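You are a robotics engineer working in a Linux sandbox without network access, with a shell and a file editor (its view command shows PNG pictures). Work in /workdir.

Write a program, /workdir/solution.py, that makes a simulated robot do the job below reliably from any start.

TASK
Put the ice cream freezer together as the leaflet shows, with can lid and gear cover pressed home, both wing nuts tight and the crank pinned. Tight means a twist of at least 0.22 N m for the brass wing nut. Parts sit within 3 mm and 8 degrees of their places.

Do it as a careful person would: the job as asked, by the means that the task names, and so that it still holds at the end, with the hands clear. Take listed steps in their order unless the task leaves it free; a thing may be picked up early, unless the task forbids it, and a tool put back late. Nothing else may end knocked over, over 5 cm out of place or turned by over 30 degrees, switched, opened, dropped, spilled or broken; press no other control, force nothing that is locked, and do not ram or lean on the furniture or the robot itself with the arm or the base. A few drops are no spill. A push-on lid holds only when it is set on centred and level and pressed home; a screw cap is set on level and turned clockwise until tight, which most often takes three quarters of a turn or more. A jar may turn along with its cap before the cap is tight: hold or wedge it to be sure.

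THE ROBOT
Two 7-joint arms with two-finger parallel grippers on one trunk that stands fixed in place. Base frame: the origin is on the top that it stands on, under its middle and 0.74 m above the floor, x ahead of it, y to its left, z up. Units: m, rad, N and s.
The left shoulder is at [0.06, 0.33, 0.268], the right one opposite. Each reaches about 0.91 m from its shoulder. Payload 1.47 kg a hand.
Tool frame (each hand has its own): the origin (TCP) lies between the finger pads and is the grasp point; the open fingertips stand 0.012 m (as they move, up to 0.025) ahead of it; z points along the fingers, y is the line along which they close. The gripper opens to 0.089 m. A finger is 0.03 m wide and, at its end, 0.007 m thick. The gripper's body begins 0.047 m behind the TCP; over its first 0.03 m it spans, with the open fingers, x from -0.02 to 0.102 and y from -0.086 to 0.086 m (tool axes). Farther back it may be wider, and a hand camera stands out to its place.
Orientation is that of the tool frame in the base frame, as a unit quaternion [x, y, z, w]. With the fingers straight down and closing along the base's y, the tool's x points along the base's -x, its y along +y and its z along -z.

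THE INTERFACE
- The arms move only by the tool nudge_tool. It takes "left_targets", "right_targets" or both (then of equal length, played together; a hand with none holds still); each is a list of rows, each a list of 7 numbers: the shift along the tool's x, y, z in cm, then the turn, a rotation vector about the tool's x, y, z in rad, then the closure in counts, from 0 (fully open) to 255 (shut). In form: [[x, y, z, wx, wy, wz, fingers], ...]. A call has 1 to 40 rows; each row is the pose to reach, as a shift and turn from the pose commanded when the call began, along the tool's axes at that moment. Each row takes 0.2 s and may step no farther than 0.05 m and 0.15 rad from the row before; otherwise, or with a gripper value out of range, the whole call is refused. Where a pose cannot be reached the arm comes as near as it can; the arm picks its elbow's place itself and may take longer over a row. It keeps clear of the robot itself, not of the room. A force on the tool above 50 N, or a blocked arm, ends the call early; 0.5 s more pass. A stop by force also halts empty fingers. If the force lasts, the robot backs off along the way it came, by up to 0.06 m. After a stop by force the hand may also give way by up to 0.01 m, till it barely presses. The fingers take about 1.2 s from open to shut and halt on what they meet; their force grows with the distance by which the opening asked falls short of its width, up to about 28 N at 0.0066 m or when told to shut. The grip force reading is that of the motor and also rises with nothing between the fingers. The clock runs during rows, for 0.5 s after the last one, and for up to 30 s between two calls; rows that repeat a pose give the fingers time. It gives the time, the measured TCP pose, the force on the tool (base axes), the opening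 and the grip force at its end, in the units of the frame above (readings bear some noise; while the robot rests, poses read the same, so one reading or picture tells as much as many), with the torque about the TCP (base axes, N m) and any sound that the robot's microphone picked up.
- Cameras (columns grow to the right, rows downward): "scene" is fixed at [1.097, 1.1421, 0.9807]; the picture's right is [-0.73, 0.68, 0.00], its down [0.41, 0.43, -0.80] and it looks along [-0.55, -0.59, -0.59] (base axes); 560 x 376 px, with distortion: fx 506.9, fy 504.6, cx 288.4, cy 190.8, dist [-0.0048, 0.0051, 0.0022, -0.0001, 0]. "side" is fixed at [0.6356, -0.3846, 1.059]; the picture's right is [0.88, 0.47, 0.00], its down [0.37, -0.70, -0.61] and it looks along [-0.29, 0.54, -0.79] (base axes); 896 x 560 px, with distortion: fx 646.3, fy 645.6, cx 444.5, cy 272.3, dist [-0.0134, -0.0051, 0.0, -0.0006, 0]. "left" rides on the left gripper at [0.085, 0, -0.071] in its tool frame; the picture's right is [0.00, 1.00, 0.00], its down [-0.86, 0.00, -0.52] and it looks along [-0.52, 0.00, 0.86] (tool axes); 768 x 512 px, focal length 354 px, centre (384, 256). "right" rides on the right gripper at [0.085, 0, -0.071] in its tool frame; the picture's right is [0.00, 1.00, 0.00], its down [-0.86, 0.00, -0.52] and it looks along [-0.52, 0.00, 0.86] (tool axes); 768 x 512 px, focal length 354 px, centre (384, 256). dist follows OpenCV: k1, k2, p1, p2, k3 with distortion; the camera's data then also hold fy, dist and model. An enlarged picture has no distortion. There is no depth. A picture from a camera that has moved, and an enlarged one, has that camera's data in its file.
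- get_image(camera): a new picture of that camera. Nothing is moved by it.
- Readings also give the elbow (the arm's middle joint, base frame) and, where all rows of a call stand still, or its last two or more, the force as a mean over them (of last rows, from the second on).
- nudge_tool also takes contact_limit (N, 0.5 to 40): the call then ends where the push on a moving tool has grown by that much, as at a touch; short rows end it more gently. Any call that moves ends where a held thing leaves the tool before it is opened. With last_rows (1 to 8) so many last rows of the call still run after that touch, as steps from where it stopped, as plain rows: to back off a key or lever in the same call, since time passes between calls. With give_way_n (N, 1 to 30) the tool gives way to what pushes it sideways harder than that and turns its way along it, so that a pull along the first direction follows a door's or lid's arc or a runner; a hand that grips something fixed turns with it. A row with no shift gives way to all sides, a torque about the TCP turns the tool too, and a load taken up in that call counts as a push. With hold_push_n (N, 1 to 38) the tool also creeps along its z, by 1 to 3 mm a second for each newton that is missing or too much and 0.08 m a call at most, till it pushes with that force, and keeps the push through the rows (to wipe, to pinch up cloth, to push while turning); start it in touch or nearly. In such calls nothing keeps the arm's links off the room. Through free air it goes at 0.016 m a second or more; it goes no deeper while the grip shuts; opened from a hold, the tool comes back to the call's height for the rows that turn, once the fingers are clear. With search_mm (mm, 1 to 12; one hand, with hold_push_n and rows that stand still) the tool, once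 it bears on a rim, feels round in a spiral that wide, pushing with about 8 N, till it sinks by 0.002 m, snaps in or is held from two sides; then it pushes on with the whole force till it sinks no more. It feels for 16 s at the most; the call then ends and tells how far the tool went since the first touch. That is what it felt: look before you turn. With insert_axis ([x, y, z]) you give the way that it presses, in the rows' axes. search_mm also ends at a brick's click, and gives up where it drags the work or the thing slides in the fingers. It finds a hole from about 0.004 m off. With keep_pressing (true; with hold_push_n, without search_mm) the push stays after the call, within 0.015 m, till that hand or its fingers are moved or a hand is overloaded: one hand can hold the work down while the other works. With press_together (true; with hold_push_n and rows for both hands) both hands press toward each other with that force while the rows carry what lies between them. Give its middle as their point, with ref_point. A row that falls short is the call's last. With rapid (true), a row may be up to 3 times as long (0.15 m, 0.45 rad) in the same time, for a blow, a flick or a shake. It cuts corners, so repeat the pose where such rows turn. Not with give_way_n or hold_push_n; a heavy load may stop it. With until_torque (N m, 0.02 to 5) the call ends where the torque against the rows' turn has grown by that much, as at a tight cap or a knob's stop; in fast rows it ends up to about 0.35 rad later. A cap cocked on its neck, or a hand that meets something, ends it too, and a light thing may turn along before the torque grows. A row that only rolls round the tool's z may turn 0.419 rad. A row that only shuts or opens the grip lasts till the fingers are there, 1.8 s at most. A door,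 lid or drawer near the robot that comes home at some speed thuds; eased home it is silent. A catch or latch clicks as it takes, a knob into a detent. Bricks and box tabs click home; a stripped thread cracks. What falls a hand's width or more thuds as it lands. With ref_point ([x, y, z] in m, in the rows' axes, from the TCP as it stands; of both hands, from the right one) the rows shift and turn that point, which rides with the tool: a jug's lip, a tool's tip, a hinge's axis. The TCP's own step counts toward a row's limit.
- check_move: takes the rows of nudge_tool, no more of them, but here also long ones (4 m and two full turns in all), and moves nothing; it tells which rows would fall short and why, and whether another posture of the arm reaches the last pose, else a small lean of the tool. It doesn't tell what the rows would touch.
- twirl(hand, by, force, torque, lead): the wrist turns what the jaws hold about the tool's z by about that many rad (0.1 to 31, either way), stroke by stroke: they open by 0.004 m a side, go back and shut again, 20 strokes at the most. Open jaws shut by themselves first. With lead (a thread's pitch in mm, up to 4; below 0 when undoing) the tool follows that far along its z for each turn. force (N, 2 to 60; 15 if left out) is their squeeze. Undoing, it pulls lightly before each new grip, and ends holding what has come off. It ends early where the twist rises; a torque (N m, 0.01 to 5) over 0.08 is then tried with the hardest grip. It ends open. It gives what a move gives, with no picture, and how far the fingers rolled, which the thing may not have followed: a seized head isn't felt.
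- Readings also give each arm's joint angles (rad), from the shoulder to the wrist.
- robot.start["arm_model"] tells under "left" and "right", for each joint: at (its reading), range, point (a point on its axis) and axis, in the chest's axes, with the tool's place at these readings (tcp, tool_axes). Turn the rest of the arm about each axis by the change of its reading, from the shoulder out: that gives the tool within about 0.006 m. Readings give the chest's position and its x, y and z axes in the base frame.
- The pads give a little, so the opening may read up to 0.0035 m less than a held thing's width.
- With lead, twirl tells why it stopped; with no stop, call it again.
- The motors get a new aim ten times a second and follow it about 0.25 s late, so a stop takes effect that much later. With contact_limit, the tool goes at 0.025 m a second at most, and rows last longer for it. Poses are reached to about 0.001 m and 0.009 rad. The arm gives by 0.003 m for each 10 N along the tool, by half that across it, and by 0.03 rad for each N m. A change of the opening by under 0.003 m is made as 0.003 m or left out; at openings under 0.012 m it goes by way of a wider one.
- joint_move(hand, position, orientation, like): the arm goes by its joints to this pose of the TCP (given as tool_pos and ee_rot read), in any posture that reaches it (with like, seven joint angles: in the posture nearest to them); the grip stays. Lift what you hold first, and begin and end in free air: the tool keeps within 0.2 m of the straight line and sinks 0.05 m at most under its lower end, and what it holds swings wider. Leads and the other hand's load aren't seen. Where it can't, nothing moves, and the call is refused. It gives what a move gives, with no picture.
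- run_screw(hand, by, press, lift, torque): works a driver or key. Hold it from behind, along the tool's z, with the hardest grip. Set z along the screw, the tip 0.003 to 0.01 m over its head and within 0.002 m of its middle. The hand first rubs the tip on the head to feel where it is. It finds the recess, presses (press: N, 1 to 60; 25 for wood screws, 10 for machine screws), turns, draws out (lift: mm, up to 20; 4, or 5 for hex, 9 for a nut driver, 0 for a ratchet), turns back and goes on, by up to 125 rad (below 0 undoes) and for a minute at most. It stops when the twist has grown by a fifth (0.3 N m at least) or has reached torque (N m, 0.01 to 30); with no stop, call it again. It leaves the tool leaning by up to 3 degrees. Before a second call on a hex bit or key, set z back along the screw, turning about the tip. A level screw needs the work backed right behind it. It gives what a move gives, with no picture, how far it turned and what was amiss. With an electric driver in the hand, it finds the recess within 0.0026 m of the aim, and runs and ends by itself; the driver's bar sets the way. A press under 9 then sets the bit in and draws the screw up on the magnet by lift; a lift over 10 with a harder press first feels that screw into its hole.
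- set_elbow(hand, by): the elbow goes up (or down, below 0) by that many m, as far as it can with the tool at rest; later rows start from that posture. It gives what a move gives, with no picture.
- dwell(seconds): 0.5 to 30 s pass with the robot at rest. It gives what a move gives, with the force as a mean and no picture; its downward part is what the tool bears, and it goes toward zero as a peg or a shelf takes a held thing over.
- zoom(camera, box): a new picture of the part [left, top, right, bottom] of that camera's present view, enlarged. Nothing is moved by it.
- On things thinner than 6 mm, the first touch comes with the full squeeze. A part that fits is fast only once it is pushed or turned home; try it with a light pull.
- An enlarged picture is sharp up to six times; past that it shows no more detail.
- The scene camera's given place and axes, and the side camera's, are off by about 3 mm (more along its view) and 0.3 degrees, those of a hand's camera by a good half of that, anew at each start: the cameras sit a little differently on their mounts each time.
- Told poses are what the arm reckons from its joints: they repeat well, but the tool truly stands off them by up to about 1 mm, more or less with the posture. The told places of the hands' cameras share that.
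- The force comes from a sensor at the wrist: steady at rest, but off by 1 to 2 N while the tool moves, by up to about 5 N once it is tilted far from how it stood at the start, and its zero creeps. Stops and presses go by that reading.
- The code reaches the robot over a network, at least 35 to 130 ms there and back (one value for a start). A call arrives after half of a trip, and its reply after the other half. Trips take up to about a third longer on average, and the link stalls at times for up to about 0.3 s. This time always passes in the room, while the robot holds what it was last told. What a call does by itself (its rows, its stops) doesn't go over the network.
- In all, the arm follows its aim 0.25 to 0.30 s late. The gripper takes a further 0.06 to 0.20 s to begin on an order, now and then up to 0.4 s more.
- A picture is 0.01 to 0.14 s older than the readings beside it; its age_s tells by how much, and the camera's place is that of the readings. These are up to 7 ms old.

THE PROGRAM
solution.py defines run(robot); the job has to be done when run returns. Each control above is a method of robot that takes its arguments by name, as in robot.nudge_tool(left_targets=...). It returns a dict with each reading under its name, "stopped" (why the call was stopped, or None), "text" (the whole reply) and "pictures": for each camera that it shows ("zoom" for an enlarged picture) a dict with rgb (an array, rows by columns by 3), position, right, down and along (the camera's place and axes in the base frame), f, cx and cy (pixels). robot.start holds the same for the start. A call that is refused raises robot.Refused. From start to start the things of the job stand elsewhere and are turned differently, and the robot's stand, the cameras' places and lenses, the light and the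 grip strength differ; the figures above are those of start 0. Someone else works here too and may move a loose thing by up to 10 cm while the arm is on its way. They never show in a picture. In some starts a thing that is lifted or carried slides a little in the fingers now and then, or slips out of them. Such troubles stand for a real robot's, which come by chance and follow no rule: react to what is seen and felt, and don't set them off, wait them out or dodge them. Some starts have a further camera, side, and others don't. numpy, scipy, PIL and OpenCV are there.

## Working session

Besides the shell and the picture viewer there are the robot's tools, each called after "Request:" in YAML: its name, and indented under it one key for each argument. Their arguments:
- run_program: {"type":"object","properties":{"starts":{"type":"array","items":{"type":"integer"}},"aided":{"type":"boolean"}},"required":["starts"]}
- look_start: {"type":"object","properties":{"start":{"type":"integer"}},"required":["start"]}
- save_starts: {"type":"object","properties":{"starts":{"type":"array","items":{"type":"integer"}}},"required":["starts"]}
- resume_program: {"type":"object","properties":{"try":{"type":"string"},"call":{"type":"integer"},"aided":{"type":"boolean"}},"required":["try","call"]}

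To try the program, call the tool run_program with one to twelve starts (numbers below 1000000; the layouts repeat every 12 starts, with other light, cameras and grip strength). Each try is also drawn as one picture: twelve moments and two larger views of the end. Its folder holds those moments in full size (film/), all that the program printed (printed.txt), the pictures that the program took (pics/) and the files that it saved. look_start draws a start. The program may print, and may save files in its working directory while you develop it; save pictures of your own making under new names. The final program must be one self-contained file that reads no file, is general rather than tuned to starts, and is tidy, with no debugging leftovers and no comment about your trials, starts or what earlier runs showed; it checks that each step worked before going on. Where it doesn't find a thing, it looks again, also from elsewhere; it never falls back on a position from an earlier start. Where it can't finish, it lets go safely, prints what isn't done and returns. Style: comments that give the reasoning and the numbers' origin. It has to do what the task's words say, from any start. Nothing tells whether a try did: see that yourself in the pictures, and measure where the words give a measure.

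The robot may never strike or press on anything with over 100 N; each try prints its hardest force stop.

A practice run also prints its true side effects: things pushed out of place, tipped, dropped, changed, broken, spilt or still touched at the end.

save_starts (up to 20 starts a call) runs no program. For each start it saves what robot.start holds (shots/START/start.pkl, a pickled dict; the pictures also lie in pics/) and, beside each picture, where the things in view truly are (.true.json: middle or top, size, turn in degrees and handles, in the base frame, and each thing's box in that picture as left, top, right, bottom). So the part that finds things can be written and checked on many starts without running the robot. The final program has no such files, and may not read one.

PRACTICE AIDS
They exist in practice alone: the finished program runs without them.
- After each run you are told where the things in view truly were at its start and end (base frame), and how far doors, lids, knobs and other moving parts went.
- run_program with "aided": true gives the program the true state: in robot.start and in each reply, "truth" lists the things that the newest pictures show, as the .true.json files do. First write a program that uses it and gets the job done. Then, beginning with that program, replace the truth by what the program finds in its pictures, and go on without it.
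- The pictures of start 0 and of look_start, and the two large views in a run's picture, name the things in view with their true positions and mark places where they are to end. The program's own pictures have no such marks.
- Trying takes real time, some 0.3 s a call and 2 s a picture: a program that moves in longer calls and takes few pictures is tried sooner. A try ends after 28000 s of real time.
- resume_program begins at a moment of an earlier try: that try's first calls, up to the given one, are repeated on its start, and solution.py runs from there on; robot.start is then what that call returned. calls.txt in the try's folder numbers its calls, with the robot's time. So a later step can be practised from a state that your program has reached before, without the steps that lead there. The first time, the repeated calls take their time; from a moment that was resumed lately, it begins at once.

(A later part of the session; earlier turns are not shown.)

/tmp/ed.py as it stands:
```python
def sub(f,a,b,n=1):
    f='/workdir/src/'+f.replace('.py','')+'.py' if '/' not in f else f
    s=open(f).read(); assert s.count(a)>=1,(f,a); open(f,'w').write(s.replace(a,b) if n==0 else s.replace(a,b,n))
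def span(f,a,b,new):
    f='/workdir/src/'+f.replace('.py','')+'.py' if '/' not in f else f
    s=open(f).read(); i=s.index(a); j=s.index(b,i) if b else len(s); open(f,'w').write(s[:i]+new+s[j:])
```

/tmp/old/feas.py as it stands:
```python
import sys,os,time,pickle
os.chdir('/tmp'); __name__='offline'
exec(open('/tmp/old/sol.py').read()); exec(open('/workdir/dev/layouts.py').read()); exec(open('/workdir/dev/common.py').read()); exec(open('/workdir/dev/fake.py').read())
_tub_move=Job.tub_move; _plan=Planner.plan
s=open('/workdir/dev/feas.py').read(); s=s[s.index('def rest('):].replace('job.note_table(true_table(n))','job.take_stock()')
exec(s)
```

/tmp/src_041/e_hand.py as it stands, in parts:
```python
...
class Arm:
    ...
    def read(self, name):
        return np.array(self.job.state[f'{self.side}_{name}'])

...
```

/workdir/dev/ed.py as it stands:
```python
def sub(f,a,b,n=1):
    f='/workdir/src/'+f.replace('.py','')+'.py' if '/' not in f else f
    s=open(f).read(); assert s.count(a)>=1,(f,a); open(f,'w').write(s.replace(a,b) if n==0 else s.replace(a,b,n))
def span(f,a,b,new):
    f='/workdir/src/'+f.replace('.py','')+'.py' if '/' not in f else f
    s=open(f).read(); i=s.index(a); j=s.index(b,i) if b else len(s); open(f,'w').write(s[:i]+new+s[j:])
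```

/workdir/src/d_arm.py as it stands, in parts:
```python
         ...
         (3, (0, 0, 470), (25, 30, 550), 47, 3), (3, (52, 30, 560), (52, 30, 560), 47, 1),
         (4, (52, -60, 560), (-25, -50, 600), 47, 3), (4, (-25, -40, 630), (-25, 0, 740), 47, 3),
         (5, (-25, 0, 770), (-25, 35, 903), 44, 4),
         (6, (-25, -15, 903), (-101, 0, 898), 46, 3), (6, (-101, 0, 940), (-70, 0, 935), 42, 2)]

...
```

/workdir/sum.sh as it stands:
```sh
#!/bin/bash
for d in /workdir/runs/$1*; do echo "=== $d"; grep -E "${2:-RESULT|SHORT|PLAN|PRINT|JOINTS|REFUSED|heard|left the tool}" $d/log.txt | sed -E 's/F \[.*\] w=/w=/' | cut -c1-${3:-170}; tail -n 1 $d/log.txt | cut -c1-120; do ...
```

```bash
cd /workdir; cat src/j_fit.py; cat src/b_shapes.py
```

```text
    # -- fitting -----------------------------------------------------------

    def line_up(self, arm, visit):
        """Bring the held part before its seat and measure both.

        Returns the seat, the way out of it and how far the dasher's shaft leans off that way.
        """
        part = PARTS[arm.held]
        relative = inv(self.places[part.base]) @ visit.tool @ inv(visit.grip.pose)
        arm.travel(visit.posture)
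        self.check_hold(arm)
        views = self.sight(arm, part.base, part.marks, [apply(self.places['dasher'], SHAFT_END)] if part.threaded else [])
        base, lean = self.places[part.base], np.zeros(3)
        seat = base @ relative
        if part.threaded:
            self.places['dasher'], _ = self.measure(arm, 'dasher', self.places['dasher'], views,
                                                    (.0007, .0007, .0005, .012, .012, .02), pivot=0 * EZ)
            lean = (apply(self.places['dasher'], SHAFT_END.mean(0)) - seat[:3, 3]) * (1, 1, 0)
        return seat, base[:3, :3] @ unit(part.way_in), lean

    def insert(self, arm, seat, way, lean):
        """Move the held part into its seat until it touches; returns how far it is short of it."""
        part = PARTS[arm.held]
        entry = part.entry

        def tool(short):
            # Once the shaft is 5 mm in the hole, the part draws it to the middle.
            return move(*way * short + lean * np.interp(entry - short, (.005, .012), (1, 0))) @ seat @ inv(arm.hold)

        def left():
            return way @ ((arm.pose @ arm.hold)[:3, 3] - seat[:3, 3])

        stopped = arm.glide(tool(entry + .012), step=.005, spin=.06, contact_limit=10)['stopped']
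        self.check_hold(arm)
        if stopped:
            return left()
        arm.glide(tool(entry + .004), step=.003, spin=.02)
        shorts = [entry + .004]
        while shorts[-1] > -.006:           # slowly wherever it may touch
            shorts.append(shorts[-1] - (.004 if .022 < shorts[-1] < entry - .018 else .0012))

        rows, felt = [tool(short) for short in shorts], False
        for _ in range(12):
            before = left()
            arm.play(rows, contact_limit=5)
            stuck = left() > before - .0003
            if stuck and not felt and left() > part.slack:      # it may be further in than it seems
                self.check_hold(arm)
            if left() < part.slack or (stuck and felt):
                break
            if stuck:                       # it stands on a rim, so the hand feels round for the hole
                felt = True
                arm.play([arm.aim] * 3, hold_push_n=7, search_mm=3, insert_axis=(-way @ arm.aim[:3, :3]).tolist())
            # A chamfer has pushed the hand aside; going on from there follows it.
            rows = line([arm.aim, move(*-way * (left() + .004)) @ arm.aim], .0012, 1)
        return left()

    def press(self, arm, snaps):
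        """Press a lid or cover home; returns whether it holds. Push fits take up to 35 N."""
        arm.play([arm.aim] * 15, hold_push_n=38)
        if self.snaps == snaps:             # the arm gives 0.3 mm a newton, so this adds some 7 N
            arm.play([arm.aim @ move(z=.002 * k / 4) for k in (1, 2, 3, 4, 4, 4)])
        arm.glide(arm.aim @ move(z=-.001))
        if self.snaps > snaps:
            return True
        # Unheard, it is tried with a pull that is less than the 5 N that may undo it.
        down = arm.pose
        arm.glide(down, step=.002)
        arm.glide(move(z=.004) @ down, step=.0005, contact_limit=3.5)
        holds = arm.force[2] < -3
        arm.glide(down, step=.001)
        return holds

    def stroke(self, arm, axis, sweep, step, zero):
        """Turn the gripped nut clockwise by sweep about the upright through axis; returns whether it gets tight.

        zero is what the twist reads with no load.
        """
        yaw, easing = heading(arm.aim[:3, 0]), 0

        def turned(angle):
            return displaced(arm.aim, np.r_[0, 0, 0, -angle * EZ], axis)

        # Rows may turn 0.419 rad if they only roll round the tool's z, and else 0.15 rad.
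        step = step if arm.aim[2, 2] < -.9999 else min(step, .13)
        for _ in range(60):
            left = sweep - arm.swept(yaw)
            if left < .05 or not .014 < arm.width < .026:       # done, or the 18 mm hub is not between the pads
                break
            if easing:
                # On its seat the twist grows by some 1.2 N m a rad. Small steps keep the tub from turning along.
                arm.play([turned(.035)] * 3)
                if arm.twist - zero > TIGHT:
                    return True
                easing -= arm.twist - zero < .1
            else:
                angles = np.linspace(0, left, int(left / step) + 2)[1:41]
                if arm.play([turned(angle) for angle in angles], hold_push_n=3, until_torque=.1)['stopped']:
                    easing = 8
                elif angles[-1] == left:
                    break
        return False

    def screw(self, arm, name):
        """Turn a nut down its stud until it is tight, by half turns that begin as the hand stands now."""
        shape, grip = SHAPES[name], PARTS[name].grips[0]
        posture, yaw, offset, zero = arm.joints, heading(arm.aim[:3, 0]), np.zeros(3), arm.twist
        gripped = bool(arm.held)
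        if gripped:
            self.places[name], arm.held = arm.pose @ arm.hold, None
        for _ in range(24):                 # it has 8 mm to go, at 0.7 mm a stroke
            nut, skip = self.places[name], 0.0
            axis = nut[:3, 3] + offset
            if not gripped:
                # The fingers close between the wings if these are within 25 degrees of straight.
                skip = (yaw - heading(nut[:3, 0]) + .42) % math.pi - .42
                skip = skip if skip > .42 else 0.0
                tool, goal = move(*axis) @ turn(EZ * yaw) @ grip.pose, posture
                for angle in np.linspace(0, skip, 8):
                    goal = arm.chain.solve(tool @ turn(EZ * angle), goal[None], 8)[0][0]
                # Rows keep the fingers clear of the wings, and the joint move undoes the elbow's drift.
                arm.play([arm.aim @ turn(EZ * angle) for angle in np.linspace(0, skip - arm.swept(yaw), 10)[1:]])
                arm.swing(arm.joints, goal)
                zero = arm.twist
                arm.jaws(0)
            before, short = arm.pose, self.off_seat(name, nut)[0]
            # A stop takes some three rows to work, so near the seat they are short.
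            tight = self.stroke(arm, axis, math.pi - skip, .35 if short > .0025 else .055, zero)
            if tight and short > .004:      # crossed on the thread: half a turn back frees it
                arm.glide(*(between(arm.aim, before, share) for share in (.5, 1)))
                tight = False
            pull = arm.force
            self.places[name] = displaced(nut, np.r_[0, 0, -.0005, rotvec(arm.pose @ inv(before)) * EZ], nut[:3, 3])
            arm.jaws(WINGS_CLEAR)
            # A sideways pull at the stroke's end tells that the true axis lies that way, by some 0.1 mm a newton.
            offset, gripped = np.clip(offset + (pull - arm.force) * (1, 1, 0) * .0001, -.0015, .0015), False
            view = self.snap(arm, apply(self.places[name], shape.corners))
            # Under a hard twist the hub slips in the fingers until the wings meet them.
            for lag in (0, .45, -.45, .9, 1.35, -.9):
                nut, quality = self.measure(arm, name, self.places[name] @ turn(EZ * lag), [view],
                                            (.0005, .0005, .0012, .005, .005, .25))
                if quality > .45:
                    break
            else:
                raise Lost(name)
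            self.places[name] = nut
            if tight:
                arm.glide(arm.aim @ move(z=-BACK))
                return
        raise Trouble(f'the {name} does not get tight')

    def rejoin(self, name):
        """Go on with a nut that is on its stud."""
        grip, planner = PARTS[name].grips[0], Planner(self, name)
        visit = best(planner.seat(arm, grip) for arm in self.arms)
        if visit is None:
            raise Trouble(f'no hand can reach the {name}')
        arm = visit.arm
        self.park(arm.other)
        arm.jaws(WINGS_CLEAR)
        arm.travel(visit.posture)
        self.locate(arm, name)
        arm.glide(move(*self.places[name][:3, 3]) @ turn(EZ * heading(visit.tool[:3, 0])) @ grip.pose, step=.004, contact_limit=6)
        self.screw(arm, name)

    def mount(self, arm):
        """Fit the held part and let go of it; returns False if it has to be taken anew for that."""
        name, part = arm.held, PARTS[arm.held]
        for _ in range(3):
            grip = self.as_held(arm)
            visit = grip.final and Planner(self, name).seat(arm, grip)
            if not visit:
                return False
            self.failures.append((arm, visit.tool))         # until it has worked
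            seat, way, lean = self.line_up(arm, visit)
            snaps = self.snaps
            short = self.insert(arm, seat, way, lean)
            if short < part.slack and (name not in PRESSED or self.press(arm, snaps)):
                self.failures.pop()
                if name in NUTS:
                    self.screw(arm, name)
                else:
                    self.release(arm, .006)
                return True
            print(f'the {name} does not go home; trying again')
            arm.glide(move(*way * (norm(part.way_in) - short)) @ arm.aim, step=.004)
        return False

    def plan(self, name):
        """How to take a part and where to, if need be with the waiting arm's shoulder turned out of the way."""
        for swing in (0, -70, 90):
            self.choose_rests(swing * DEG)
            way = Planner(self, name).plan()
            if way:
                return way[1:]
        self.choose_rests()
        moved = self.dislodge(name)
        self.lost[name] = self.places.pop(name)             # either way it takes a fresh look
        raise (Trouble if moved else Impasse)(f'no hand can take the {name} to its place as it lies')

    def advance(self, name):
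        """Bring a part on by one hop; returns whether it is fitted now."""
        self.find_lost(name, *self.assembly)
        arm, stop = next((arm for arm in self.arms if arm.held), None), None
        if arm is None:
            short, beside, askew = self.off_seat(name, self.places[name])
            if name in NUTS and short < PARTS[name].slack and beside < .003 and askew < 8 * DEG:
                self.rejoin(name)
                return self.seated(name)
            if name not in PRESSED and self.seated(name):
                return True
            take, stop = self.plan(name)
            arm = take.arm
            self.park(arm.other)
            self.fetch(name, take)
            self.lift(arm)
        self.park(arm.other)
        if stop is not None or not self.mount(arm):
            self.lay(arm, stop)
            return False
        self.locate(arm, name)
        if not self.seated(name):           # one picture tells depth poorly, so two more come before it is taken off again
            for thing in (PARTS[name].base, name):
                self.examine(thing, [self.places[thing]])
        return self.seated(name)

    def install(self, name):
        patience = 24
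        while patience > 0:
            patience -= 1
            try:
                if self.advance(name):
                    self.assembly.append(name)
                    return
            except Trouble as trouble:
                patience -= 8 * isinstance(trouble, Impasse)    # so that it is met three times at most
                self.recover(trouble)
        raise Trouble(f'the {name} cannot be fitted')

    def stand_clear(self):
        """Put down what is in a hand, and bring both arms to rest."""
        for arm in self.arms:
            try:
                if arm.held:
                    self.lay(arm)
                self.park(arm)
            except Trouble as trouble:
                print(trouble)


def run(robot):
    job = Job(robot)
    try:
        job.survey()
        for name in ORDER:
            job.install(name)
            job.mind_tub()
        print('the freezer is put together')
    except Trouble as trouble:
        print(f'{trouble}; not fitted:', ', '.join(name for name in ORDER if name not in job.assembly))
    job.stand_clear()


# ---------------------------------------------------------------------------
# The parts. All sizes are in mm and were measured in close-up pictures.
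# ---------------------------------------------------------------------------

def ring(inner, outer, z0, z1, sides=40):
    return lathe([(inner, z0), (outer, z0), (outer, z1), (inner, z1)], sides)


def along_y(faces, z=0):
    return put(faces, z=z, about=EX, by=-90)


def around(count, *pieces):
    """The pieces repeated evenly round z."""
    return [(colour, put(faces, by=360 * k / count)) for k in range(count) for colour, faces in pieces]


ROOT2 = math.sqrt(2)                # a lathe with four sides makes a square from its half diagonal
WING = put(prism([(8, 2.3), (17.9, 7.2), (23.9, 17.1), (21, 24), (14.2, 23), (8, 10.5)], -1.9, 1.9), about=EX, by=90)

# Upright parts have their origin in the middle of their foot. Tub and frame have x along
# the studs and y toward the crank; the crank has its origin in the middle of its hub.
PAD = box(-13.8, 13.8, 80.2, 95.6, 190, 200)
SHAPES = {
    'tub': Shape(('wood', lathe([(0, 0), (82.2, 0), (95, 190), (84.3, 190), (73.6, 13), (0, 13)], 16)), ('steel', PAD),
                 *around(2, ('steel', box(86.1, 117.8, -13.7, 13.7, 191, 200)),
                         ('steel', put(lathe([(0, 200), (3.85, 200), (3.85, 217.3), (3.05, 219.4), (0, 219.4)], 20), 106))),
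                 spacing=4 * MM),
    'can': Shape(('steel', lathe([(0, 0), (48.1, 0), (48.1, 155), (44.7, 155), (44.7, 3), (0, 3)], 48)), spacing=4 * MM),
    'dasher': Shape(('steel', lathe([(0, 0), (2.8, 0), (4.3, 2.4), (4.3, 203.6), (2.8, 206), (0, 206)], 16)),
                    *around(4, ('wood', box(33.4, 43, -1.7, 1.7, 15.3, 131.4)),
                            *(('steel', box(3, 34, -1.2, 1.2, z - 5.3, z + 5.3)) for z in (24.6, 72.8, 121.1)))),
    'lid': Shape(('steel', lathe([(5, 0), (52.2, 0), (52.2, 12), (14, 12), (14, 28), (5, 28)], 48))),
    'frame': Shape(('green', lathe([(5, 0), (30.1, 0), (30.1, 32), (27, 32), (27, 9.7), (5, 9.7)])),
                   ('green', along_y(rod(10.9, 28, 100), 20.3)), ('green', box(-12, 12, 27.5, 100, 0, 9.7)),
                   ('steel', along_y(lathe([(0, 100), (6 * ROOT2, 100), (6 * ROOT2, 132.4), (4 * ROOT2, 136.2), (0, 136.2)], 4), 20.3)),
                   ('dark', put(rod(3.15, 14.25, 26.35, 16), y=126.6)),
                   *around(2, ('green', box(27.5, 119, -12.9, 12.9, 0, 9.7)), ('dark', put(rod(4.6, -.05, 9.75, 20), 106)))),
    'nut': Shape(('brass', ring(4.9, 9.05, 0, 11.1, 24)), *around(2, ('brass', WING)), spacing=2 * MM),
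    'gear': Shape(('brass', lathe([(4.8, 0), (22.6, 0), (22.6, 6), (10, 6), (10, 26), (4.8, 26)], 32))),
    'cover': Shape(('green', lathe([(0, 0), (26, 0), (26, 6), (30.1, 6), (30.1, 13.8), (8.3, 17.6), (8.3, 33.2),
                                    (6.6, 35), (0, 35)]))),
    'crank': Shape(('green', along_y(ring(6.3 * ROOT2, 11.75 * ROOT2, -8.85, 8.85, 4))),
                   ('green', box(-6.3, 6.3, -.85, 5.75, -87.9, -11.4)),
                   ('red', along_y(lathe([(0, 6), (6.8, 6), (9.85, 14.6), (11.7, 51), (9.7, 68.2), (0, 68.2)], 24), -80.2))),
    'pin': Shape(('steel', rod(2.5, 0, 22.7, 16)), ('red', rod(6.1, 22.7, 39.7)), spacing=2 * MM),
    'block': Shape(('wood', box(-22, 22, -22, 22, 0, 28))),
    'leaflet': Shape(('steel', put(prism([(0, 0), (-140, 265), (-193, 0)], -210, 210), about=EX, by=90)), spacing=8 * MM),
}
SHAPES['nut 1'] = SHAPES['nut 2'] = SHAPES['nut']
```

```bash
cd /workdir; cat dev/arms.py; echo ------; cat /tmp/a3.py; echo -----; cat go.sh res.sh; cat dev/feas.py
```

```text
exec(open('/workdir/dev/load.py').read())
D=pickle.load(open('/workdir/runs/042_start0/arms.pkl','rb')); shots=D['shots']
CH={s:Chain(D['start'],s) for s in('left','right')}
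def proj(pic,P):
    R=np.array([pic['right'],pic['down'],pic['along']]); p=(P-np.array(pic['position']))@R.T
    x,y=p[...,0]/p[...,2],p[...,1]/p[...,2]; k=pic.get('dist',[0]*5); r=x*x+y*y; g=1+k[0]*r+k[1]*r*r
    return np.stack([pic['cx']-.5+pic['f']*(x*g+2*k[2]*x*y+k[3]*(r+2*x*x)),pic['cy']-.5+pic.get('fy',pic['f'])*(y*g+k[2]*(r+2*y*y)+2*k[3]*x*y)],-1),p[...,2]
COL=[(0,0,0),(0,0,0),(255,0,0),(0,160,0),(0,0,255),(255,0,255),(0,160,255)]
def over(s,cam,side,size=460,CH=CH):
    pic=s['pics'][cam]; ch=CH[side]; m=ch.balls(s['q'][side][None])[0][0]; uv,z=proj(pic,m); rad=ch.radii/z*pic['f']; k=ch.link>=2
    lo,hi=(uv[k]-rad[k,None]).min(0)-25,(uv[k]+rad[k,None]).max(0)+25; c=(lo+hi)/2; sc=size/(hi-lo).max()
    M=np.array([[sc,0,size/2-sc*c[0]],[0,sc,size/2-sc*c[1]]]); im=cv2.warpAffine(np.ascontiguousarray(pic['rgb'][...,2::-1]),M,(size,size),flags=cv2.INTER_CUBIC)
    for l in range(2,7):
        mask=np.zeros((size,size),np.uint8)
        for p,r in zip(uv[ch.link==l],rad[ch.link==l]): cv2.circle(mask,tuple(((p-c)*sc+size/2).round().astype(int).tolist()),int(round(r*sc)),255,-1)
        cv2.drawContours(im,cv2.findContours(mask,cv2.RETR_EXTERNAL,cv2.CHAIN_APPROX_NONE)[0],-1,COL[l],1)
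    return im
def sheet(items,cols=4,**k):
    ims=[over(shots[i],cam,shots[i]['tag'],**k) for i,cam in items]
    cv2.imwrite('/tmp/m.png',np.vstack([np.hstack(ims[i:i+cols]) for i in range(0,len(ims),cols)]))
------
exec(open('/workdir/dev/arms.py').read())
out=pickle.load(open('/workdir/dev/carve.pkl','rb')); rows=[]; K=1.0
def balls(L,l): return [(np.add(a,s*np.subtract(b,a)),r) for k,a,b,r,n in L if k==l for s in np.linspace(0,1,n)]
cols=[]
for l,(G,v) in out.items():
    ims=[]
    for ax,(i,j) in((1,(0,2)),(0,(1,2)),(2,(0,1))):
        best=v.min(ax); im=(255-np.clip(best*45,0,215)).astype(np.uint8).T[::-1]; im=cv2.resize(im,None,fx=5,fy=5,interpolation=cv2.INTER_NEAREST); im=cv2.cvtColor(im,cv2.COLOR_GRAY2BGR)
        lo=G.reshape(-1,3).min(0)-2.5; hi=G.reshape(-1,3).max(0)+2.5
        px=lambda a,b:(int(a-lo[i]),int(hi[j]-b))
        for g in range(-200,1100,50):
            if lo[i]<g<hi[i]: cv2.line(im,px(g,lo[j]),px(g,hi[j]),(200,160,120),1); cv2.putText(im,str(g),px(g+1,lo[j]+3),0,.35,(0,220,220),1)
            if lo[j]<g<hi[j]: cv2.line(im,px(lo[i],g),px(hi[i],g),(200,160,120),1); cv2.putText(im,str(g),px(lo[i]+1,g+2),0,.35,(0,220,220),1)
        for c,r in balls(LINKS,l): cv2.circle(im,px(c[i],c[j]),r,(0,0,255),1)
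        cv2.putText(im,f'L{l} '+'xyz'[i]+'xyz'[j],(40,14),0,.5,(0,255,0),1)
        ims.append(cv2.copyMakeBorder(im,0,325-im.shape[0],0,265-im.shape[1],cv2.BORDER_CONSTANT))
    cols.append(np.vstack(ims))
cv2.imwrite('/tmp/m.png',cv2.resize(np.hstack(cols),None,fx=1.25,fy=1.25))
-----
#!/bin/bash
# go.sh dev/x.py [ck]
cd /workdir; python3 build.py dev/layouts.py dev/common.py dev/trace.py "$@" && python3 -m py_compile solution.py
#!/bin/bash
# res.sh ck 'list of names' [extra dev file]
cd /workdir; echo "TODO=$2" > dev/todo.py; ./go.sh dev/todo.py ${3:-dev/x4.py} $1
import sys,os
os.chdir('/tmp'); __name__='offline'
exec(open('/workdir/solution.py').read()); exec(open('/workdir/dev/fake.py').read())
def rest(job):
    for a in job.arms: job.robot.set(a.side,a.rest)
    job.state=job.robot.st
def setup(n):
    job=Job(Fake(n)); job.places={k:ortho(T) for k,T in LAYOUTS[n%12].items()}; job.note_table(true_table(n))
    T=job.places['crank']; job.places['crank']=T@turn(EY*-2.5*DEG)@at(by=3) if T[2,0]<0 else T
    old=job.places['tub']; job.places['tub']=_tub_move(job); job.shifted=(norm(job.places['tub'][:3,3]-old[:3,3])*1e3,rotvec(job.places['tub']@inv(old))[2]/DEG)
    job.choose_rests(); rest(job)
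    return job
def seat_it(job,name): job.places[name]=job.places[PARTS[name].base]@PARTS[name].seats[0]; job.assembly.append(name)
def feasible(job,name):
    t=time.time()
    for swing in (0,-70,90):
        job.choose_rests(swing*DEG); rest(job); P=Planner(job,name); r=_plan(P)
        if r: break
    sb=best([(P._once(P.seat,a,g)) for a in job.arms for g in P.part.grips if g.final])
    if sb is None: return f'| {name} NO SEAT '
    if r is None: return f'| {name} NO TAKE '
    c,take,stop=r
    return f'| {name} {take.arm.side[0]}{P.part.grips.index(take.grip)} d{P.depth}{"" if stop is None else "+"} {c:.0f} ({take.cost:.0f}/{sb.arm.side[0]}{sb.cost:.0f}) '+(f'sw{swing} ' if swing else '')+('%.0fs '%(time.time()-t) if time.time()-t>8 else '')
if sys.argv[0].endswith('feas.py'):
  for n in map(int,sys.argv[1:]):
    job=setup(n); out='%d: tub %.0f %.0f '%(n,*job.shifted)
    for name in ORDER:
        out+=feasible(job,name) if name[:3] in os.environ.get('ONLY',name) else ''; seat_it(job,name)
    print(out,flush=True)
```

```bash
cd /workdir; ./go.sh; (time timeout 560 python3 dev/feas.py 0 1 2 3 4 5 > /tmp/feas_old_a.txt) 2>&1 | grep real & (timeout 560 python3 dev/feas.py 6 7 8 9 10 11 > /tmp/feas_old_b.txt); wait; cat /tmp/feas_old_a.txt /tmp/feas_old_b.txt
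```

```text
real	6m46.214s
TABLE 0.00 [-0.22 -0.45 -0.52 -0.95]
0: tub 40 20 | can l0 d1 9 (7/r1) | dasher l2 d1 3 (2/l1) | lid l0 d1 4 (1/r1) | frame l0 d2 12 (9/l2) | nut 1 r20 d2+ 12 (2/r5) | nut 2 l3 d2+ 12 (3/l3) | gear l0 d1 4 (1/r2) | cover l0 d1 2 (1/r1) | crank l11 d2+ 11 (2/l2) | pin l1 d1 5 (2/r3) 
TABLE 0.00 [-0.27 -0.4  -0.47 -1.  ]
1: tub 40 20 | can r1 d1 4 (1/l2) | dasher l2 d1 3 (2/l1) | lid r3 d2+ 9 (3/r2) 19s | frame l1 d2 11 (9/l2) | nut 1 l16 d3+ 13 (1/r6) 57s | nut 2 l3 d2+ 9 (1/l3) | gear l0 d1 4 (2/l2) | cover l0 d1 2 (1/l1) | crank l26 d3+ 15 (2/l3) 11s | pin l0 d1 5 (1/l3) 
TABLE 0.00 [-0.22 -0.45 -0.52 -0.95]
2: tub 40 0 | can r1 d1 2 (1/r1) | dasher l2 d1 3 (2/l1) | lid l0 d1 4 (2/r1) | frame l1 d1 10 (9/l1) | nut 1 r4 d3+ 15 (2/r4) 35s | nut 2 r3 d2+ 9 (1/l3) | gear l0 d1 3 (1/r2) | cover l0 d1 2 (1/r1) | crank l13 d2+ 13 (3/l2) | pin l1 d1 5 (2/r2) 
TABLE 0.00 [-0.22 -0.45 -0.52 -0.95]
3: tub 40 10 | can r1 d1 2 (1/r1) | dasher l2 d1 3 (2/l1) | lid l0 d1 3 (1/r1) | frame l1 d1 10 (9/r1) | nut 1 r3 d2+ 9 (1/r3) | nut 2 l16 d3+ 12 (1/l3) 44s | gear l0 d1 9 (6/r2) | cover l0 d1 2 (1/r1) | crank l11 d2+ 10 (1/l2) | pin l1 d1 5 (2/r2) 
TABLE 0.00 [-0.22 -0.45 -0.52 -0.95]
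4: tub 40 10 | can r1 d1 2 (1/r1) | dasher l2 d1 3 (2/l1) | lid l0 d1 3 (1/r1) | frame l6 d3 17 (11/r1) | nut 1 l19 d2+ 10 (1/r4) | nut 2 l3 d2+ 11 (3/r3) | gear l0 d2 11 (9/r2) 8s | cover l0 d1 2 (1/r1) | crank l13 d2+ 11 (1/l2) | pin l1 d1 5 (2/r2) 
TABLE 0.00 [-0.22 -0.45 -0.52 -0.95]
5: tub 40 10 | can r1 d1 2 (1/r1) | dasher l2 d1 3 (2/l1) | lid l0 d1 3 (1/r1) | frame l1 d1 11 (9/r1) | nut 1 l16 d3+ 20 (1/r3) 29s | nut 2 l3 d2+ 10 (1/l3) | gear l0 d1 6 (4/r2) | cover l0 d1 3 (2/r1) | crank l13 d2+ 11 (1/l2) | pin l1 d1 5 (2/r3) 
TABLE -45.00 [-0.27 -0.4  -0.48 -1.  ]
6: tub 0 0 | can r1 d1 2 (1/r1) | dasher l9 d2+ 8 (2/l1) | lid l0 d1 8 (5/r1) | frame l0 d1 3 (1/r1) | nut 1 r21 d3+ 21 (2/r3) 102s | nut 2 l3 d2+ 11 (2/r2) | gear l0 d1 5 (1/r2) | cover l0 d1 4 (1/r1) | crank l11 d2+ 9 (1/l2) | pin l0 d1 4 (1/r2) 
TABLE 0.00 [-0.22 -0.45 -0.52 -0.95]
7: tub 30 10 | can r1 d1 2 (1/r1) | dasher r2 d1 3 (2/l1) | lid l0 d1 3 (1/r1) | frame l1 d2 11 (9/r1) | nut 1 l19 d2+ 11 (1/r4) | nut 2 l19 d2+ 10 (1/r3) 8s | gear l0 d1 4 (2/r2) | cover l0 d1 2 (1/r1) | crank l13 d2+ 11 (2/l2) | pin l1 d1 5 (2/r3) 
TABLE 0.00 [-0.22 -0.45 -0.52 -0.95]
8: tub 30 10 | can r1 d1 2 (1/r1) | dasher r2 d1 3 (2/l1) | lid l0 d1 6 (3/r1) | frame l0 d2 16 (13/r1) | nut 1 l19 d2+ 11 (1/r4) 8s | nut 2 r3 d2+ 8 (1/r3) | gear l0 d1 4 (1/r2) | cover l0 d1 2 (1/r1) | crank l13 d2+ 11 (1/l2) | pin l1 d1 5 (2/r2) 
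TABLE -45.00 [-0.32 -0.24 -0.42 -1.15]
9: tub 0 0 | can r1 d1 2 (1/l0) | dasher r6 d2+ 6 (1/l1) | lid l0 d1 3 (2/l1) | frame l0 d1 1 (1/l1) | nut 1 l16 d3+ 14 (1/r4) 54s | nut 2 r3 d2+ 8 (1/l2) | gear l2 d2+ 7 (1/l2) | cover l0 d1 1 (1/l1) | crank l13 d2+ 14 (1/l2) | pin l0 d1 3 (1/l2) 
TABLE 0.00 [-0.22 -0.45 -0.52 -0.95]
10: tub 40 0 | can r1 d1 2 (1/r1) | dasher l3 d1 4 (2/l1) | lid l0 d1 5 (4/r1) | frame l1 d1 10 (9/r1) | nut 1 l19 d3+ 17 (1/r4) 21s | nut 2 l8 d2+ 10 (2/r3) | gear l0 d1 5 (2/r2) | cover l0 d2 14 (13/r1) | crank l13 d2+ 11 (1/l2) | pin l0 d1 4 (1/r2) 
TABLE 0.00 [-0.22 -0.45 -0.52 -0.95]
11: tub 40 10 | can r1 d1 2 (1/r1) | dasher l2 d1 3 (2/l1) | lid l0 d1 3 (1/r1) | frame l1 d1 10 (9/l1) | nut 1 r21 d3+ 20 (5/r3) 81s | nut 2 l16 d3+ 12 (1/l3) 27s | gear l0 d1 8 (6/r2) | cover l0 d1 2 (1/r1) | crank l13 d2+ 12 (1/l2) | pin l0 d1 4 (1/r3) 
```

```bash
cd /workdir; cat > /tmp/e1.py <<'EOF'
exec(open('/workdir/dev/ed.py').read())
sub('d_arm', """         (4, (52, -60, 560), (-25, -50, 600), 47, 3), (4, (-25, -40, 630), (-25, 0, 740), 47, 3),
         (5, (-25, 0, 770), (-25, 35, 903), 44, 4),
         (6, (-25, -15, 903), (-101, 0, 898), 46, 3), (6, (-101, 0, 940), (-70, 0, 935), 42, 2)]""",
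"""         (4, (52, -62, 560), (-25, -62, 635), 50, 4), (4, (-25, -25, 650), (-25, 0, 660), 47, 2),
         (4, (-25, 0, 700), (-25, 0, 740), 46, 2),
         (5, (-25, -8, 770), (-25, -52, 840), 40, 4), (5, (-25, -52, 872), (-25, -50, 903), 38, 2),
         (6, (-25, -15, 903), (-25, 15, 903), 42, 2), (6, (-63, 0, 900), (-101, 0, 898), 44, 2),
         (6, (-101, 0, 940), (-70, 0, 935), 42, 2)]""")
EOF
python3 /tmp/e1.py; ./go.sh; timeout 200 python3 /tmp/a3.py
```

```text
(no output)
```

View /tmp/m.png

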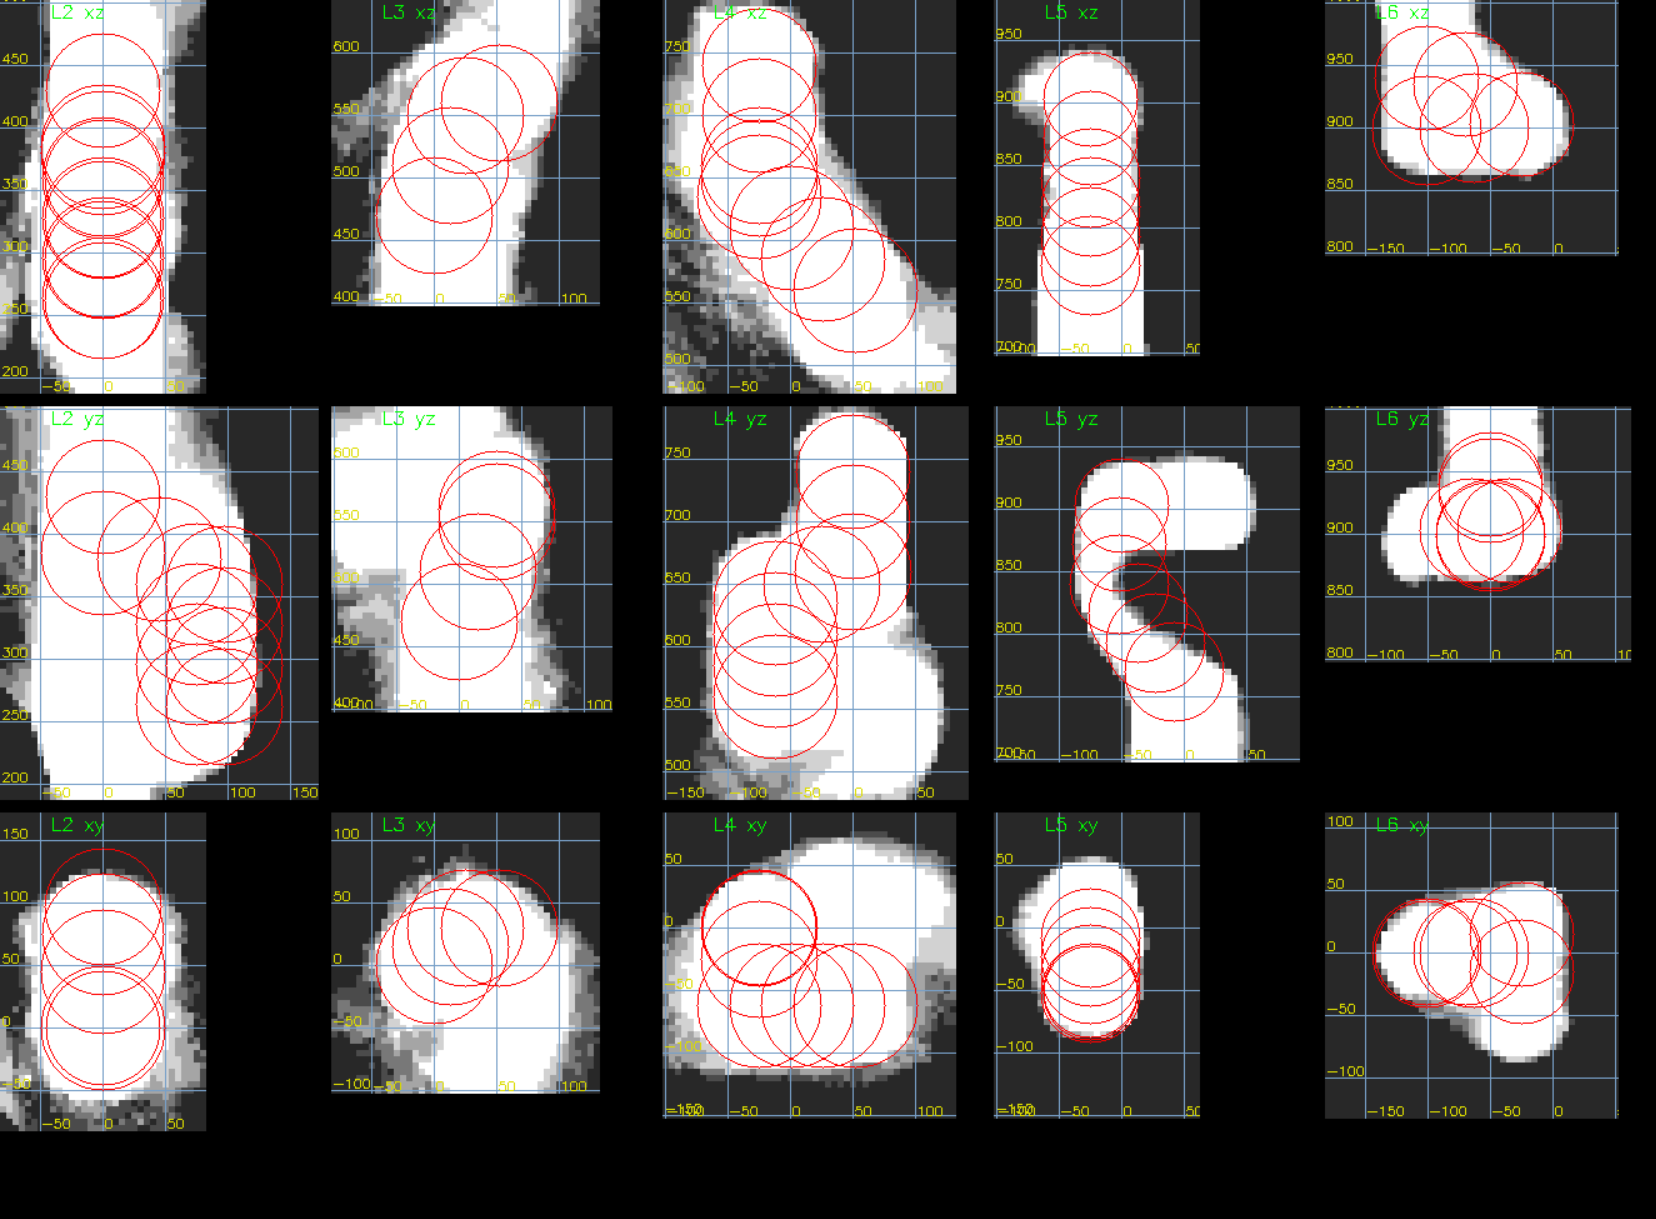

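```bash
cd /workdir; cat dev/load.py; cat lg.sh; ./sum.sh 041 "leant" | head -30; ls runs/041_start78 runs/041_start81 | head -70
```

```text
import sys; sys.argv=['x']; exec(open('/workdir/dev/mc.py').read())
import base64,zlib
def load(ckf):
    ck=pickle.load(open(f'/workdir/runs/{ckf}.pkl','rb'))
    for pic in ck['start']['pictures'].values(): pic['rgb']=pic['rgb'].shape
    r=Fake(0); job=restore(r,base64.b64encode(zlib.compress(pickle.dumps(ck)))); r.st=dict(ck['state']); r.st['pictures']={}
    r.ch={a.side:a.chain for a in job.arms}
    for a in job.arms: r.set(a.side,np.array(ck['state'][a.side+'_joint angles']))
    job.state=r.st
    for a in job.arms: a.aim=a.pose; r.aim[a.side]=a.pose
    return job
#!/bin/bash
# lg.sh run_start from-regex [exclude] [lines] [width]
grep -v " travel \|JOINTS" /workdir/runs/$1/log.txt | sed -n "/$2/,\$p" | grep -vE "${3:-^$}" | sed -E 's/ the force on the tool changed by as much as was asked.*/ contact/; s/stopped in row ([0-9]+) \([a-z]+ hand\)/stop\1/; s/ M \[([^]]*) +([-0-9.]+) *\]/ Mz \2/; s/\{.contact_limit.: ([0-9.]+)\}/cl\1/; s/ +/ /g; s/\[ /[/g; s/ \]/]/g' | head -${4:-60} | cut -c1-${5:-170}
=== /workdir/runs/041_start78
527 t=939.0 lay l [ 410.5 -161.    50.2] w=47.7 {'contact_limit': 8} the left forearm leant on something, up to 47 N | stopped in row 7 (left hand): the arm was blocked (
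928 t=1584.1 travel l [513.  474.5 411.1] F [ 0.1  0.6 -0.8] M [-0.13  0.02  0.01] w=17.9  
=== /workdir/runs/041_start79
865 t=1619.9 travel l [287.1 757.  381.6] F [-0.4  0.3  0.2] M [-0.02 -0.06  0.01] w=31.9  
=== /workdir/runs/041_start80
916 t=1555.9 travel l [289.4 759.6 371.2] F [ 0.2  0.4 -1.2] M [-0.08  0.    0.  ] w=17.8  
=== /workdir/runs/041_start81
286 t=554.1 travel l [340.8 -36.3 187.2] w=46.9  the left forearm leant on something, up to 18 N | stopped in row 8 (left hand): the arm was blocked; the commanded pose i
798 t=1431.8 travel l [509.  463.8 434. ] F [0.1 0.9 0.6] M [-0.13  0.03 -0.03] w=17.8  
=== /workdir/runs/041_start82
261 t=478.5 travel l [179.9 216.1 266.4] w=18.1  the left upper arm leant on something, up to 45 N
262 t=479.3 travel l [180.3 217.  266.7] w=18.1  the left upper arm leant on something, up to 55 N | stopped (left hand): the arm was blocked (upper arm on something outs
263 t=482.9 travel l [174.9 216.5 313. ] w=18.1  the left upper arm leant on something, up to 7 N
766 t=1255.4 travel l [288.1 758.9 375.4] F [0.9 0.3 0.7] M [ 0.01  0.14 -0.01] w=18.1  
=== /workdir/runs/041_start83
683 t=1189.4 travel l [287.2 758.7 381.6] F [ 0.5 -0.2 -0.1] M [0.04 0.07 0.01] w=88.5  
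=== /workdir/runs/041_start84
737 t=1218.2 travel l [285.9 756.6 385.8] F [1.  0.4 0.4] M [-0.06  0.15 -0.02] w=17.9  
=== /workdir/runs/041_start85
946 t=1587.9 travel l [284.2 754.6 394.6] F [-1.2  0.1 -0.5] M [-0.02 -0.18  0.02] w=0.0  
=== /workdir/runs/041_start86
768 t=1257.0 travel l [286.8 757.5 381.5] F [ 0.2 -0.6  0.3] M [0.09 0.05 0.03] w=18.3  
=== /workdir/runs/041_start87
739 t=1280.6 travel l [286.7 758.  381.5] F [ 0.5 -0.1  0.1] M [0.03 0.08 0.  ] w=18.0  
runs/041_start78:
calls.txt
ck_0026_can.pkl
ck_0065_dasher.pkl
ck_0094_dasher.pkl
ck_0140_lid.pkl
ck_0148_lid.pkl
ck_0155_lid.pkl
ck_0213_frame.pkl
ck_0252_nut1.pkl
ck_0281_nut1.pkl
ck_0311_nut1.pkl
ck_0346_nut1.pkl
ck_0496_nut2.pkl
ck_0533_nut2.pkl
ck_0569_nut2.pkl
ck_0594_nut2.pkl
ck_0732_gear.pkl
ck_0768_cover.pkl
ck_0804_crank.pkl
ck_0830_crank.pkl
ck_0841_crank.pkl
ck_0895_pin.pkl
ck_survey.pkl
det161_lid.pkl
det171_lid.pkl
det540_nut 2.pkl
det546_nut 2.pkl
det847_crank.pkl
det854_crank.pkl
f001.pkl
f001_fingers.jpg
f002.pkl
f002_fingers.jpg
f003.pkl
f003_can.jpg
f004.pkl
f004_can.jpg
f005.pkl
f005_can.jpg
f006.pkl
f006_can.jpg
f007.pkl
f007_can.jpg
f008.pkl
f008_can.jpg
f009.pkl
f009_tub.jpg
f010.pkl
f010_can.jpg
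f011.pkl
f011_can.jpg
f012.pkl
f012_can.jpg
f013.pkl
f013_dasher.jpg
f014.pkl
f014_dasher.jpg
f015.pkl
f015_dasher.jpg
f016.pkl
f016_dasher.jpg
f017.pkl
f017_dasher.jpg
f018.pkl
f018_dasher.jpg
f019.pkl
f019_dasher.jpg
f020.pkl
f020_dasher.jpg
```

```bash
cd /workdir; cat dev/trace.py | head -150
```

```text
# development only: log of calls and fits, overlays, checkpoints
LOG=open('log.txt','w') if __name__!='offline' else None
class Dev: calls=0; fits=0; job=None; t0=time.time()
def log(*a):
    s=' '.join(f'{x:.4g}' if isinstance(x,float) else str(x) for x in a)
    if LOG: LOG.write(s+'\n'); LOG.flush()
    else: print(s)
def overlay(shape,T,view,guess=None):
    im=np.ascontiguousarray(view.rgb[...,::-1]).copy()
    for P,c in((guess,(255,0,255)),(T,(0,255,0))):
        if P is None: continue
        for u,v in view.project(apply(P,outline(shape,P,view,250)[0])): cv2.circle(im,(int(round(u*16)),int(round(v*16))),14,c,-1,cv2.LINE_AA,4)
    return im
_fit=fit
def fit(shape,guess,views,spread,**k):
    T,q=_fit(shape,guess,views,spread,**k)
    name=next((n for n,s in SHAPES.items() if s is shape),'fingers').split()[0]
    piv=k.get('pivot'); piv=shape.middle if piv is None else piv; ax=k.get('axes',np.eye(3))
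    f=sys._getframe(1)
    while f.f_code.co_name in('measure','refine','<genexpr>'): f=f.f_back
    who=f.f_code.co_name
    if sys._getframe(1).f_code.co_name=='candidates': return T,q
    Dev.fits+=1
    log(f'  fit#{Dev.fits} {who} {name} n={len(views)} q={q.round(2)} d=',((apply(T,piv)-apply(guess,piv))@ax*1e3).round(2),'r=',(rotvec(T@inv(guess))@ax/DEG).round(2))
    if LOG and views:
        ims=[overlay(shape,T,v) for v in views]; h=max(i.shape[0] for i in ims); ims=[cv2.resize(i,(768,512)) for i in ims]+[np.zeros((512,768,3),np.uint8)]*(len(ims)%2 if len(ims)>1 else 0)
        cv2.imwrite(f'f{Dev.fits:03d}_{name}.jpg',ims[0] if len(ims)==1 else np.vstack([np.hstack(ims[i:i+2]) for i in range(0,len(ims),2)]))
        pickle.dump(dict(name=name,who=who,guess=guess,T=T,q=q,spread=spread,k=k,views=[pack(v) for v in views]),open(f'f{Dev.fits:03d}.pkl','wb'))
    return T,q
import sys
_call=Job.call
def call(self,name,**a):
    Dev.job=self
    try: r=_call(self,name,**a)
    except Trouble as e: log('REFUSED',name,e,a if name!='nudge_tool' else ''); raise
    Dev.calls+=1
    if name not in('zoom','get_image','check_move','dwell'):
        side=a.get('hand') or('left' if 'left_targets' in a else 'right'); f=sys._getframe(1)
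        while f.f_code.co_name in('play','glide','swing','_carry','<genexpr>'): f=f.f_back
        extra=[l for l in r['text'].split('\n') if l and not l.startswith(('time_s','left_','right_','chest','hardest','stops so','truth','left joints','right joints'))]
        opts={k:v for k,v in a.items() if k not in('left_targets','right_targets','position','orientation','like','hand')}
        log(f'{Dev.calls} t={r["time_s"]:.1f} {f.f_code.co_name} {side[0]}',(np.array(r[side+'_tool_pos'])*1e3).round(1),'F',np.array(r[side+'_wrist_force']).round(1),'M',np.array(r[side+'_ft_torque']).round(3),f'w={r[side+"_width"]*1e3:.1f}',opts or '',' | '.join(extra)[:330])
        if name=='joint_move' and np.abs(np.array(r[side+'_joint angles'])-a['like']).max()>.1: log('   JOINTS',np.array(r[side+'_joint angles']),'asked',np.array(a['like']))
    return r
Job.call=call
def checkpoint(job,tag):
    if not LOG: return
    st={k:v for k,v in job.robot.start.items()}
    pickle.dump(dict(calls=Dev.calls,start=st,state={k:v for k,v in job.state.items() if k!='pictures'},job={k:(v if k!='failures' else [(a.side,T) for a,T in v]) for k,v in job.__dict__.items() if k not in('robot','state','arms','left','right')},
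        arms=[{k:(v if k!='grip' or v is None else v.__dict__) for k,v in a.__dict__.items() if k not in('job','other','chain')} for a in job.arms]),open(f'ck_{tag.replace(" ","")}.pkl','wb'))
class Proxy:
    def __init__(s,robot,start): s._r=robot; s.start=start
    def __getattr__(s,n): return getattr(s._r,n)
def restore(robot,blob):
    import base64,zlib
    ck=pickle.loads(zlib.decompress(base64.b64decode(blob)))
    for p in ck['start']['pictures'].values(): p['rgb']=np.zeros(p['rgb'],np.uint8)
    job=Job(Proxy(robot,ck['start'])); job.__dict__.update(ck['job']); job.state=robot.start; Dev.calls=ck['calls']
    if 'wall' in ck['job']: job.note_table(true_table(6 if ck['job']['ahead'][1]<-.72 else 9 if ck['job']['ahead'][1]<-.3 else 1 if 'block' in job.places and job.places['block'][0,3]<.35 else 0))
    if job.home is None: job.home=job.stand=job.places['tub']
    job.failures=[(getattr(job,a),T) for a,T in job.failures]
    for a,d in zip(job.arms,ck['arms']):
        a.__dict__.update(d)
        if d.get('grip'): a.grip=Grip(**d['grip'])
    return job
_candidates=Job.candidates
def candidates(self,name,views,*a,**k):
    t=time.process_time(); r=_candidates(self,name,views,*a,**k)
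    log('  detect',name,len(views),k or '',a[2:] or '',[(apply(T,SHAPES[name].middle)*1e3).round(0) for T in r[:2]],'%.1fs'%(time.process_time()-t))
    if LOG and (a or k): pickle.dump(dict(name=name,views=[pack(v) for v in views],box=a,k=k,places=dict(self.places)),open(f'det{Dev.calls}_{name[:5].strip()}.pkl','wb'))
    return r
Job.candidates=candidates
def _detect(job,name,views):
    for T in _candidates(job,name,views): job.note(name,T); return True
def peek(arm,tag,*a):
    cv2.imwrite(f'p_{tag}.jpg',arm.picture(*a).rgb[...,::-1])

_insert=Job.insert
def insert(self,arm,seat,way,lean):
    r=_insert(self,arm,seat,way,lean); log('SHORT',arm.held,r*1e3,'lean',(lean*1e3).round(1)); return r
Job.insert=insert
_install=Job.install
def install(self,name):
    log('#### INSTALL',name); _install(self,name); b=PARTS[name].base
    T=inv(self.places[b])@self.places[name]; log('RESULT',name,'in',b,(T[:3,3]*1e3).round(1),(rotvec(T)/DEG).round(1),'t=%.0f wall %.0f cpu %.0f mem %d'%(self.state['time_s'],time.time()-Dev.t0,time.process_time(),__import__('resource').getrusage(0).ru_maxrss>>10))
Job.install=install
_plan=Planner.plan
def plan(self):
    t=time.process_time(); r=_plan(self)
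    if r is None: log('PLAN',self.name,'NONE','%.1fs'%(time.process_time()-t)); return r
    c,take,stop=r; log('PLAN',self.name,'cost %.1f'%c,take.arm.side,'grip',self.part.grips.index(take.grip),'stop',stop is not None and (stop[:3,3]*1e3).round(),'%.1fs'%(time.process_time()-t)); return r
Planner.plan=plan
_survey=Job.survey
def survey(self):
    _survey(self); log('SURVEY lost',list(self.lost),'t=%.0f'%self.state['time_s']); checkpoint(self,'survey')
Job.survey=survey
_advance=Job.advance
def advance(self,name):
    if not any(a.held for a in self.arms): checkpoint(self,f'{Dev.calls:04d}_{name}')
    return _advance(self,name)
Job.advance=advance
_tub_move=Job.tub_move
def tub_move(self):
    t=time.process_time(); T=_tub_move(self); old=self.places['tub']; log('TUBMOVE',((T[:3,3]-old[:3,3])*1e3).round(),'%.0f deg'%(rotvec(T@inv(old))[2]/DEG),'%.1fs'%(time.process_time()-t)); return T
Job.tub_move=tub_move
def print(*a,**k):
    import builtins; builtins.print(*a,**k)
    if LOG: log('PRINT',*a)
_note_table=Job.note_table
def note_table(self,table):
    _note_table(self,table); log('TABLE %.2f'%(heading(table[0,:3])/DEG),table[:,3].round(2))
Job.note_table=note_table
def true_table(n):
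    yaw,*o={1:(0,-.27,-.4,-.47,-1.),6:(-45,-.27,-.4,-.48,-1.),9:(-45,-.32,-.24,-.42,-1.15)}.get(n%12,(0,-.22,-.45,-.52,-.95))
    return np.c_[[(turn(EZ*yaw*DEG)@T)[:3,0] for T in turns(4)],o]
```

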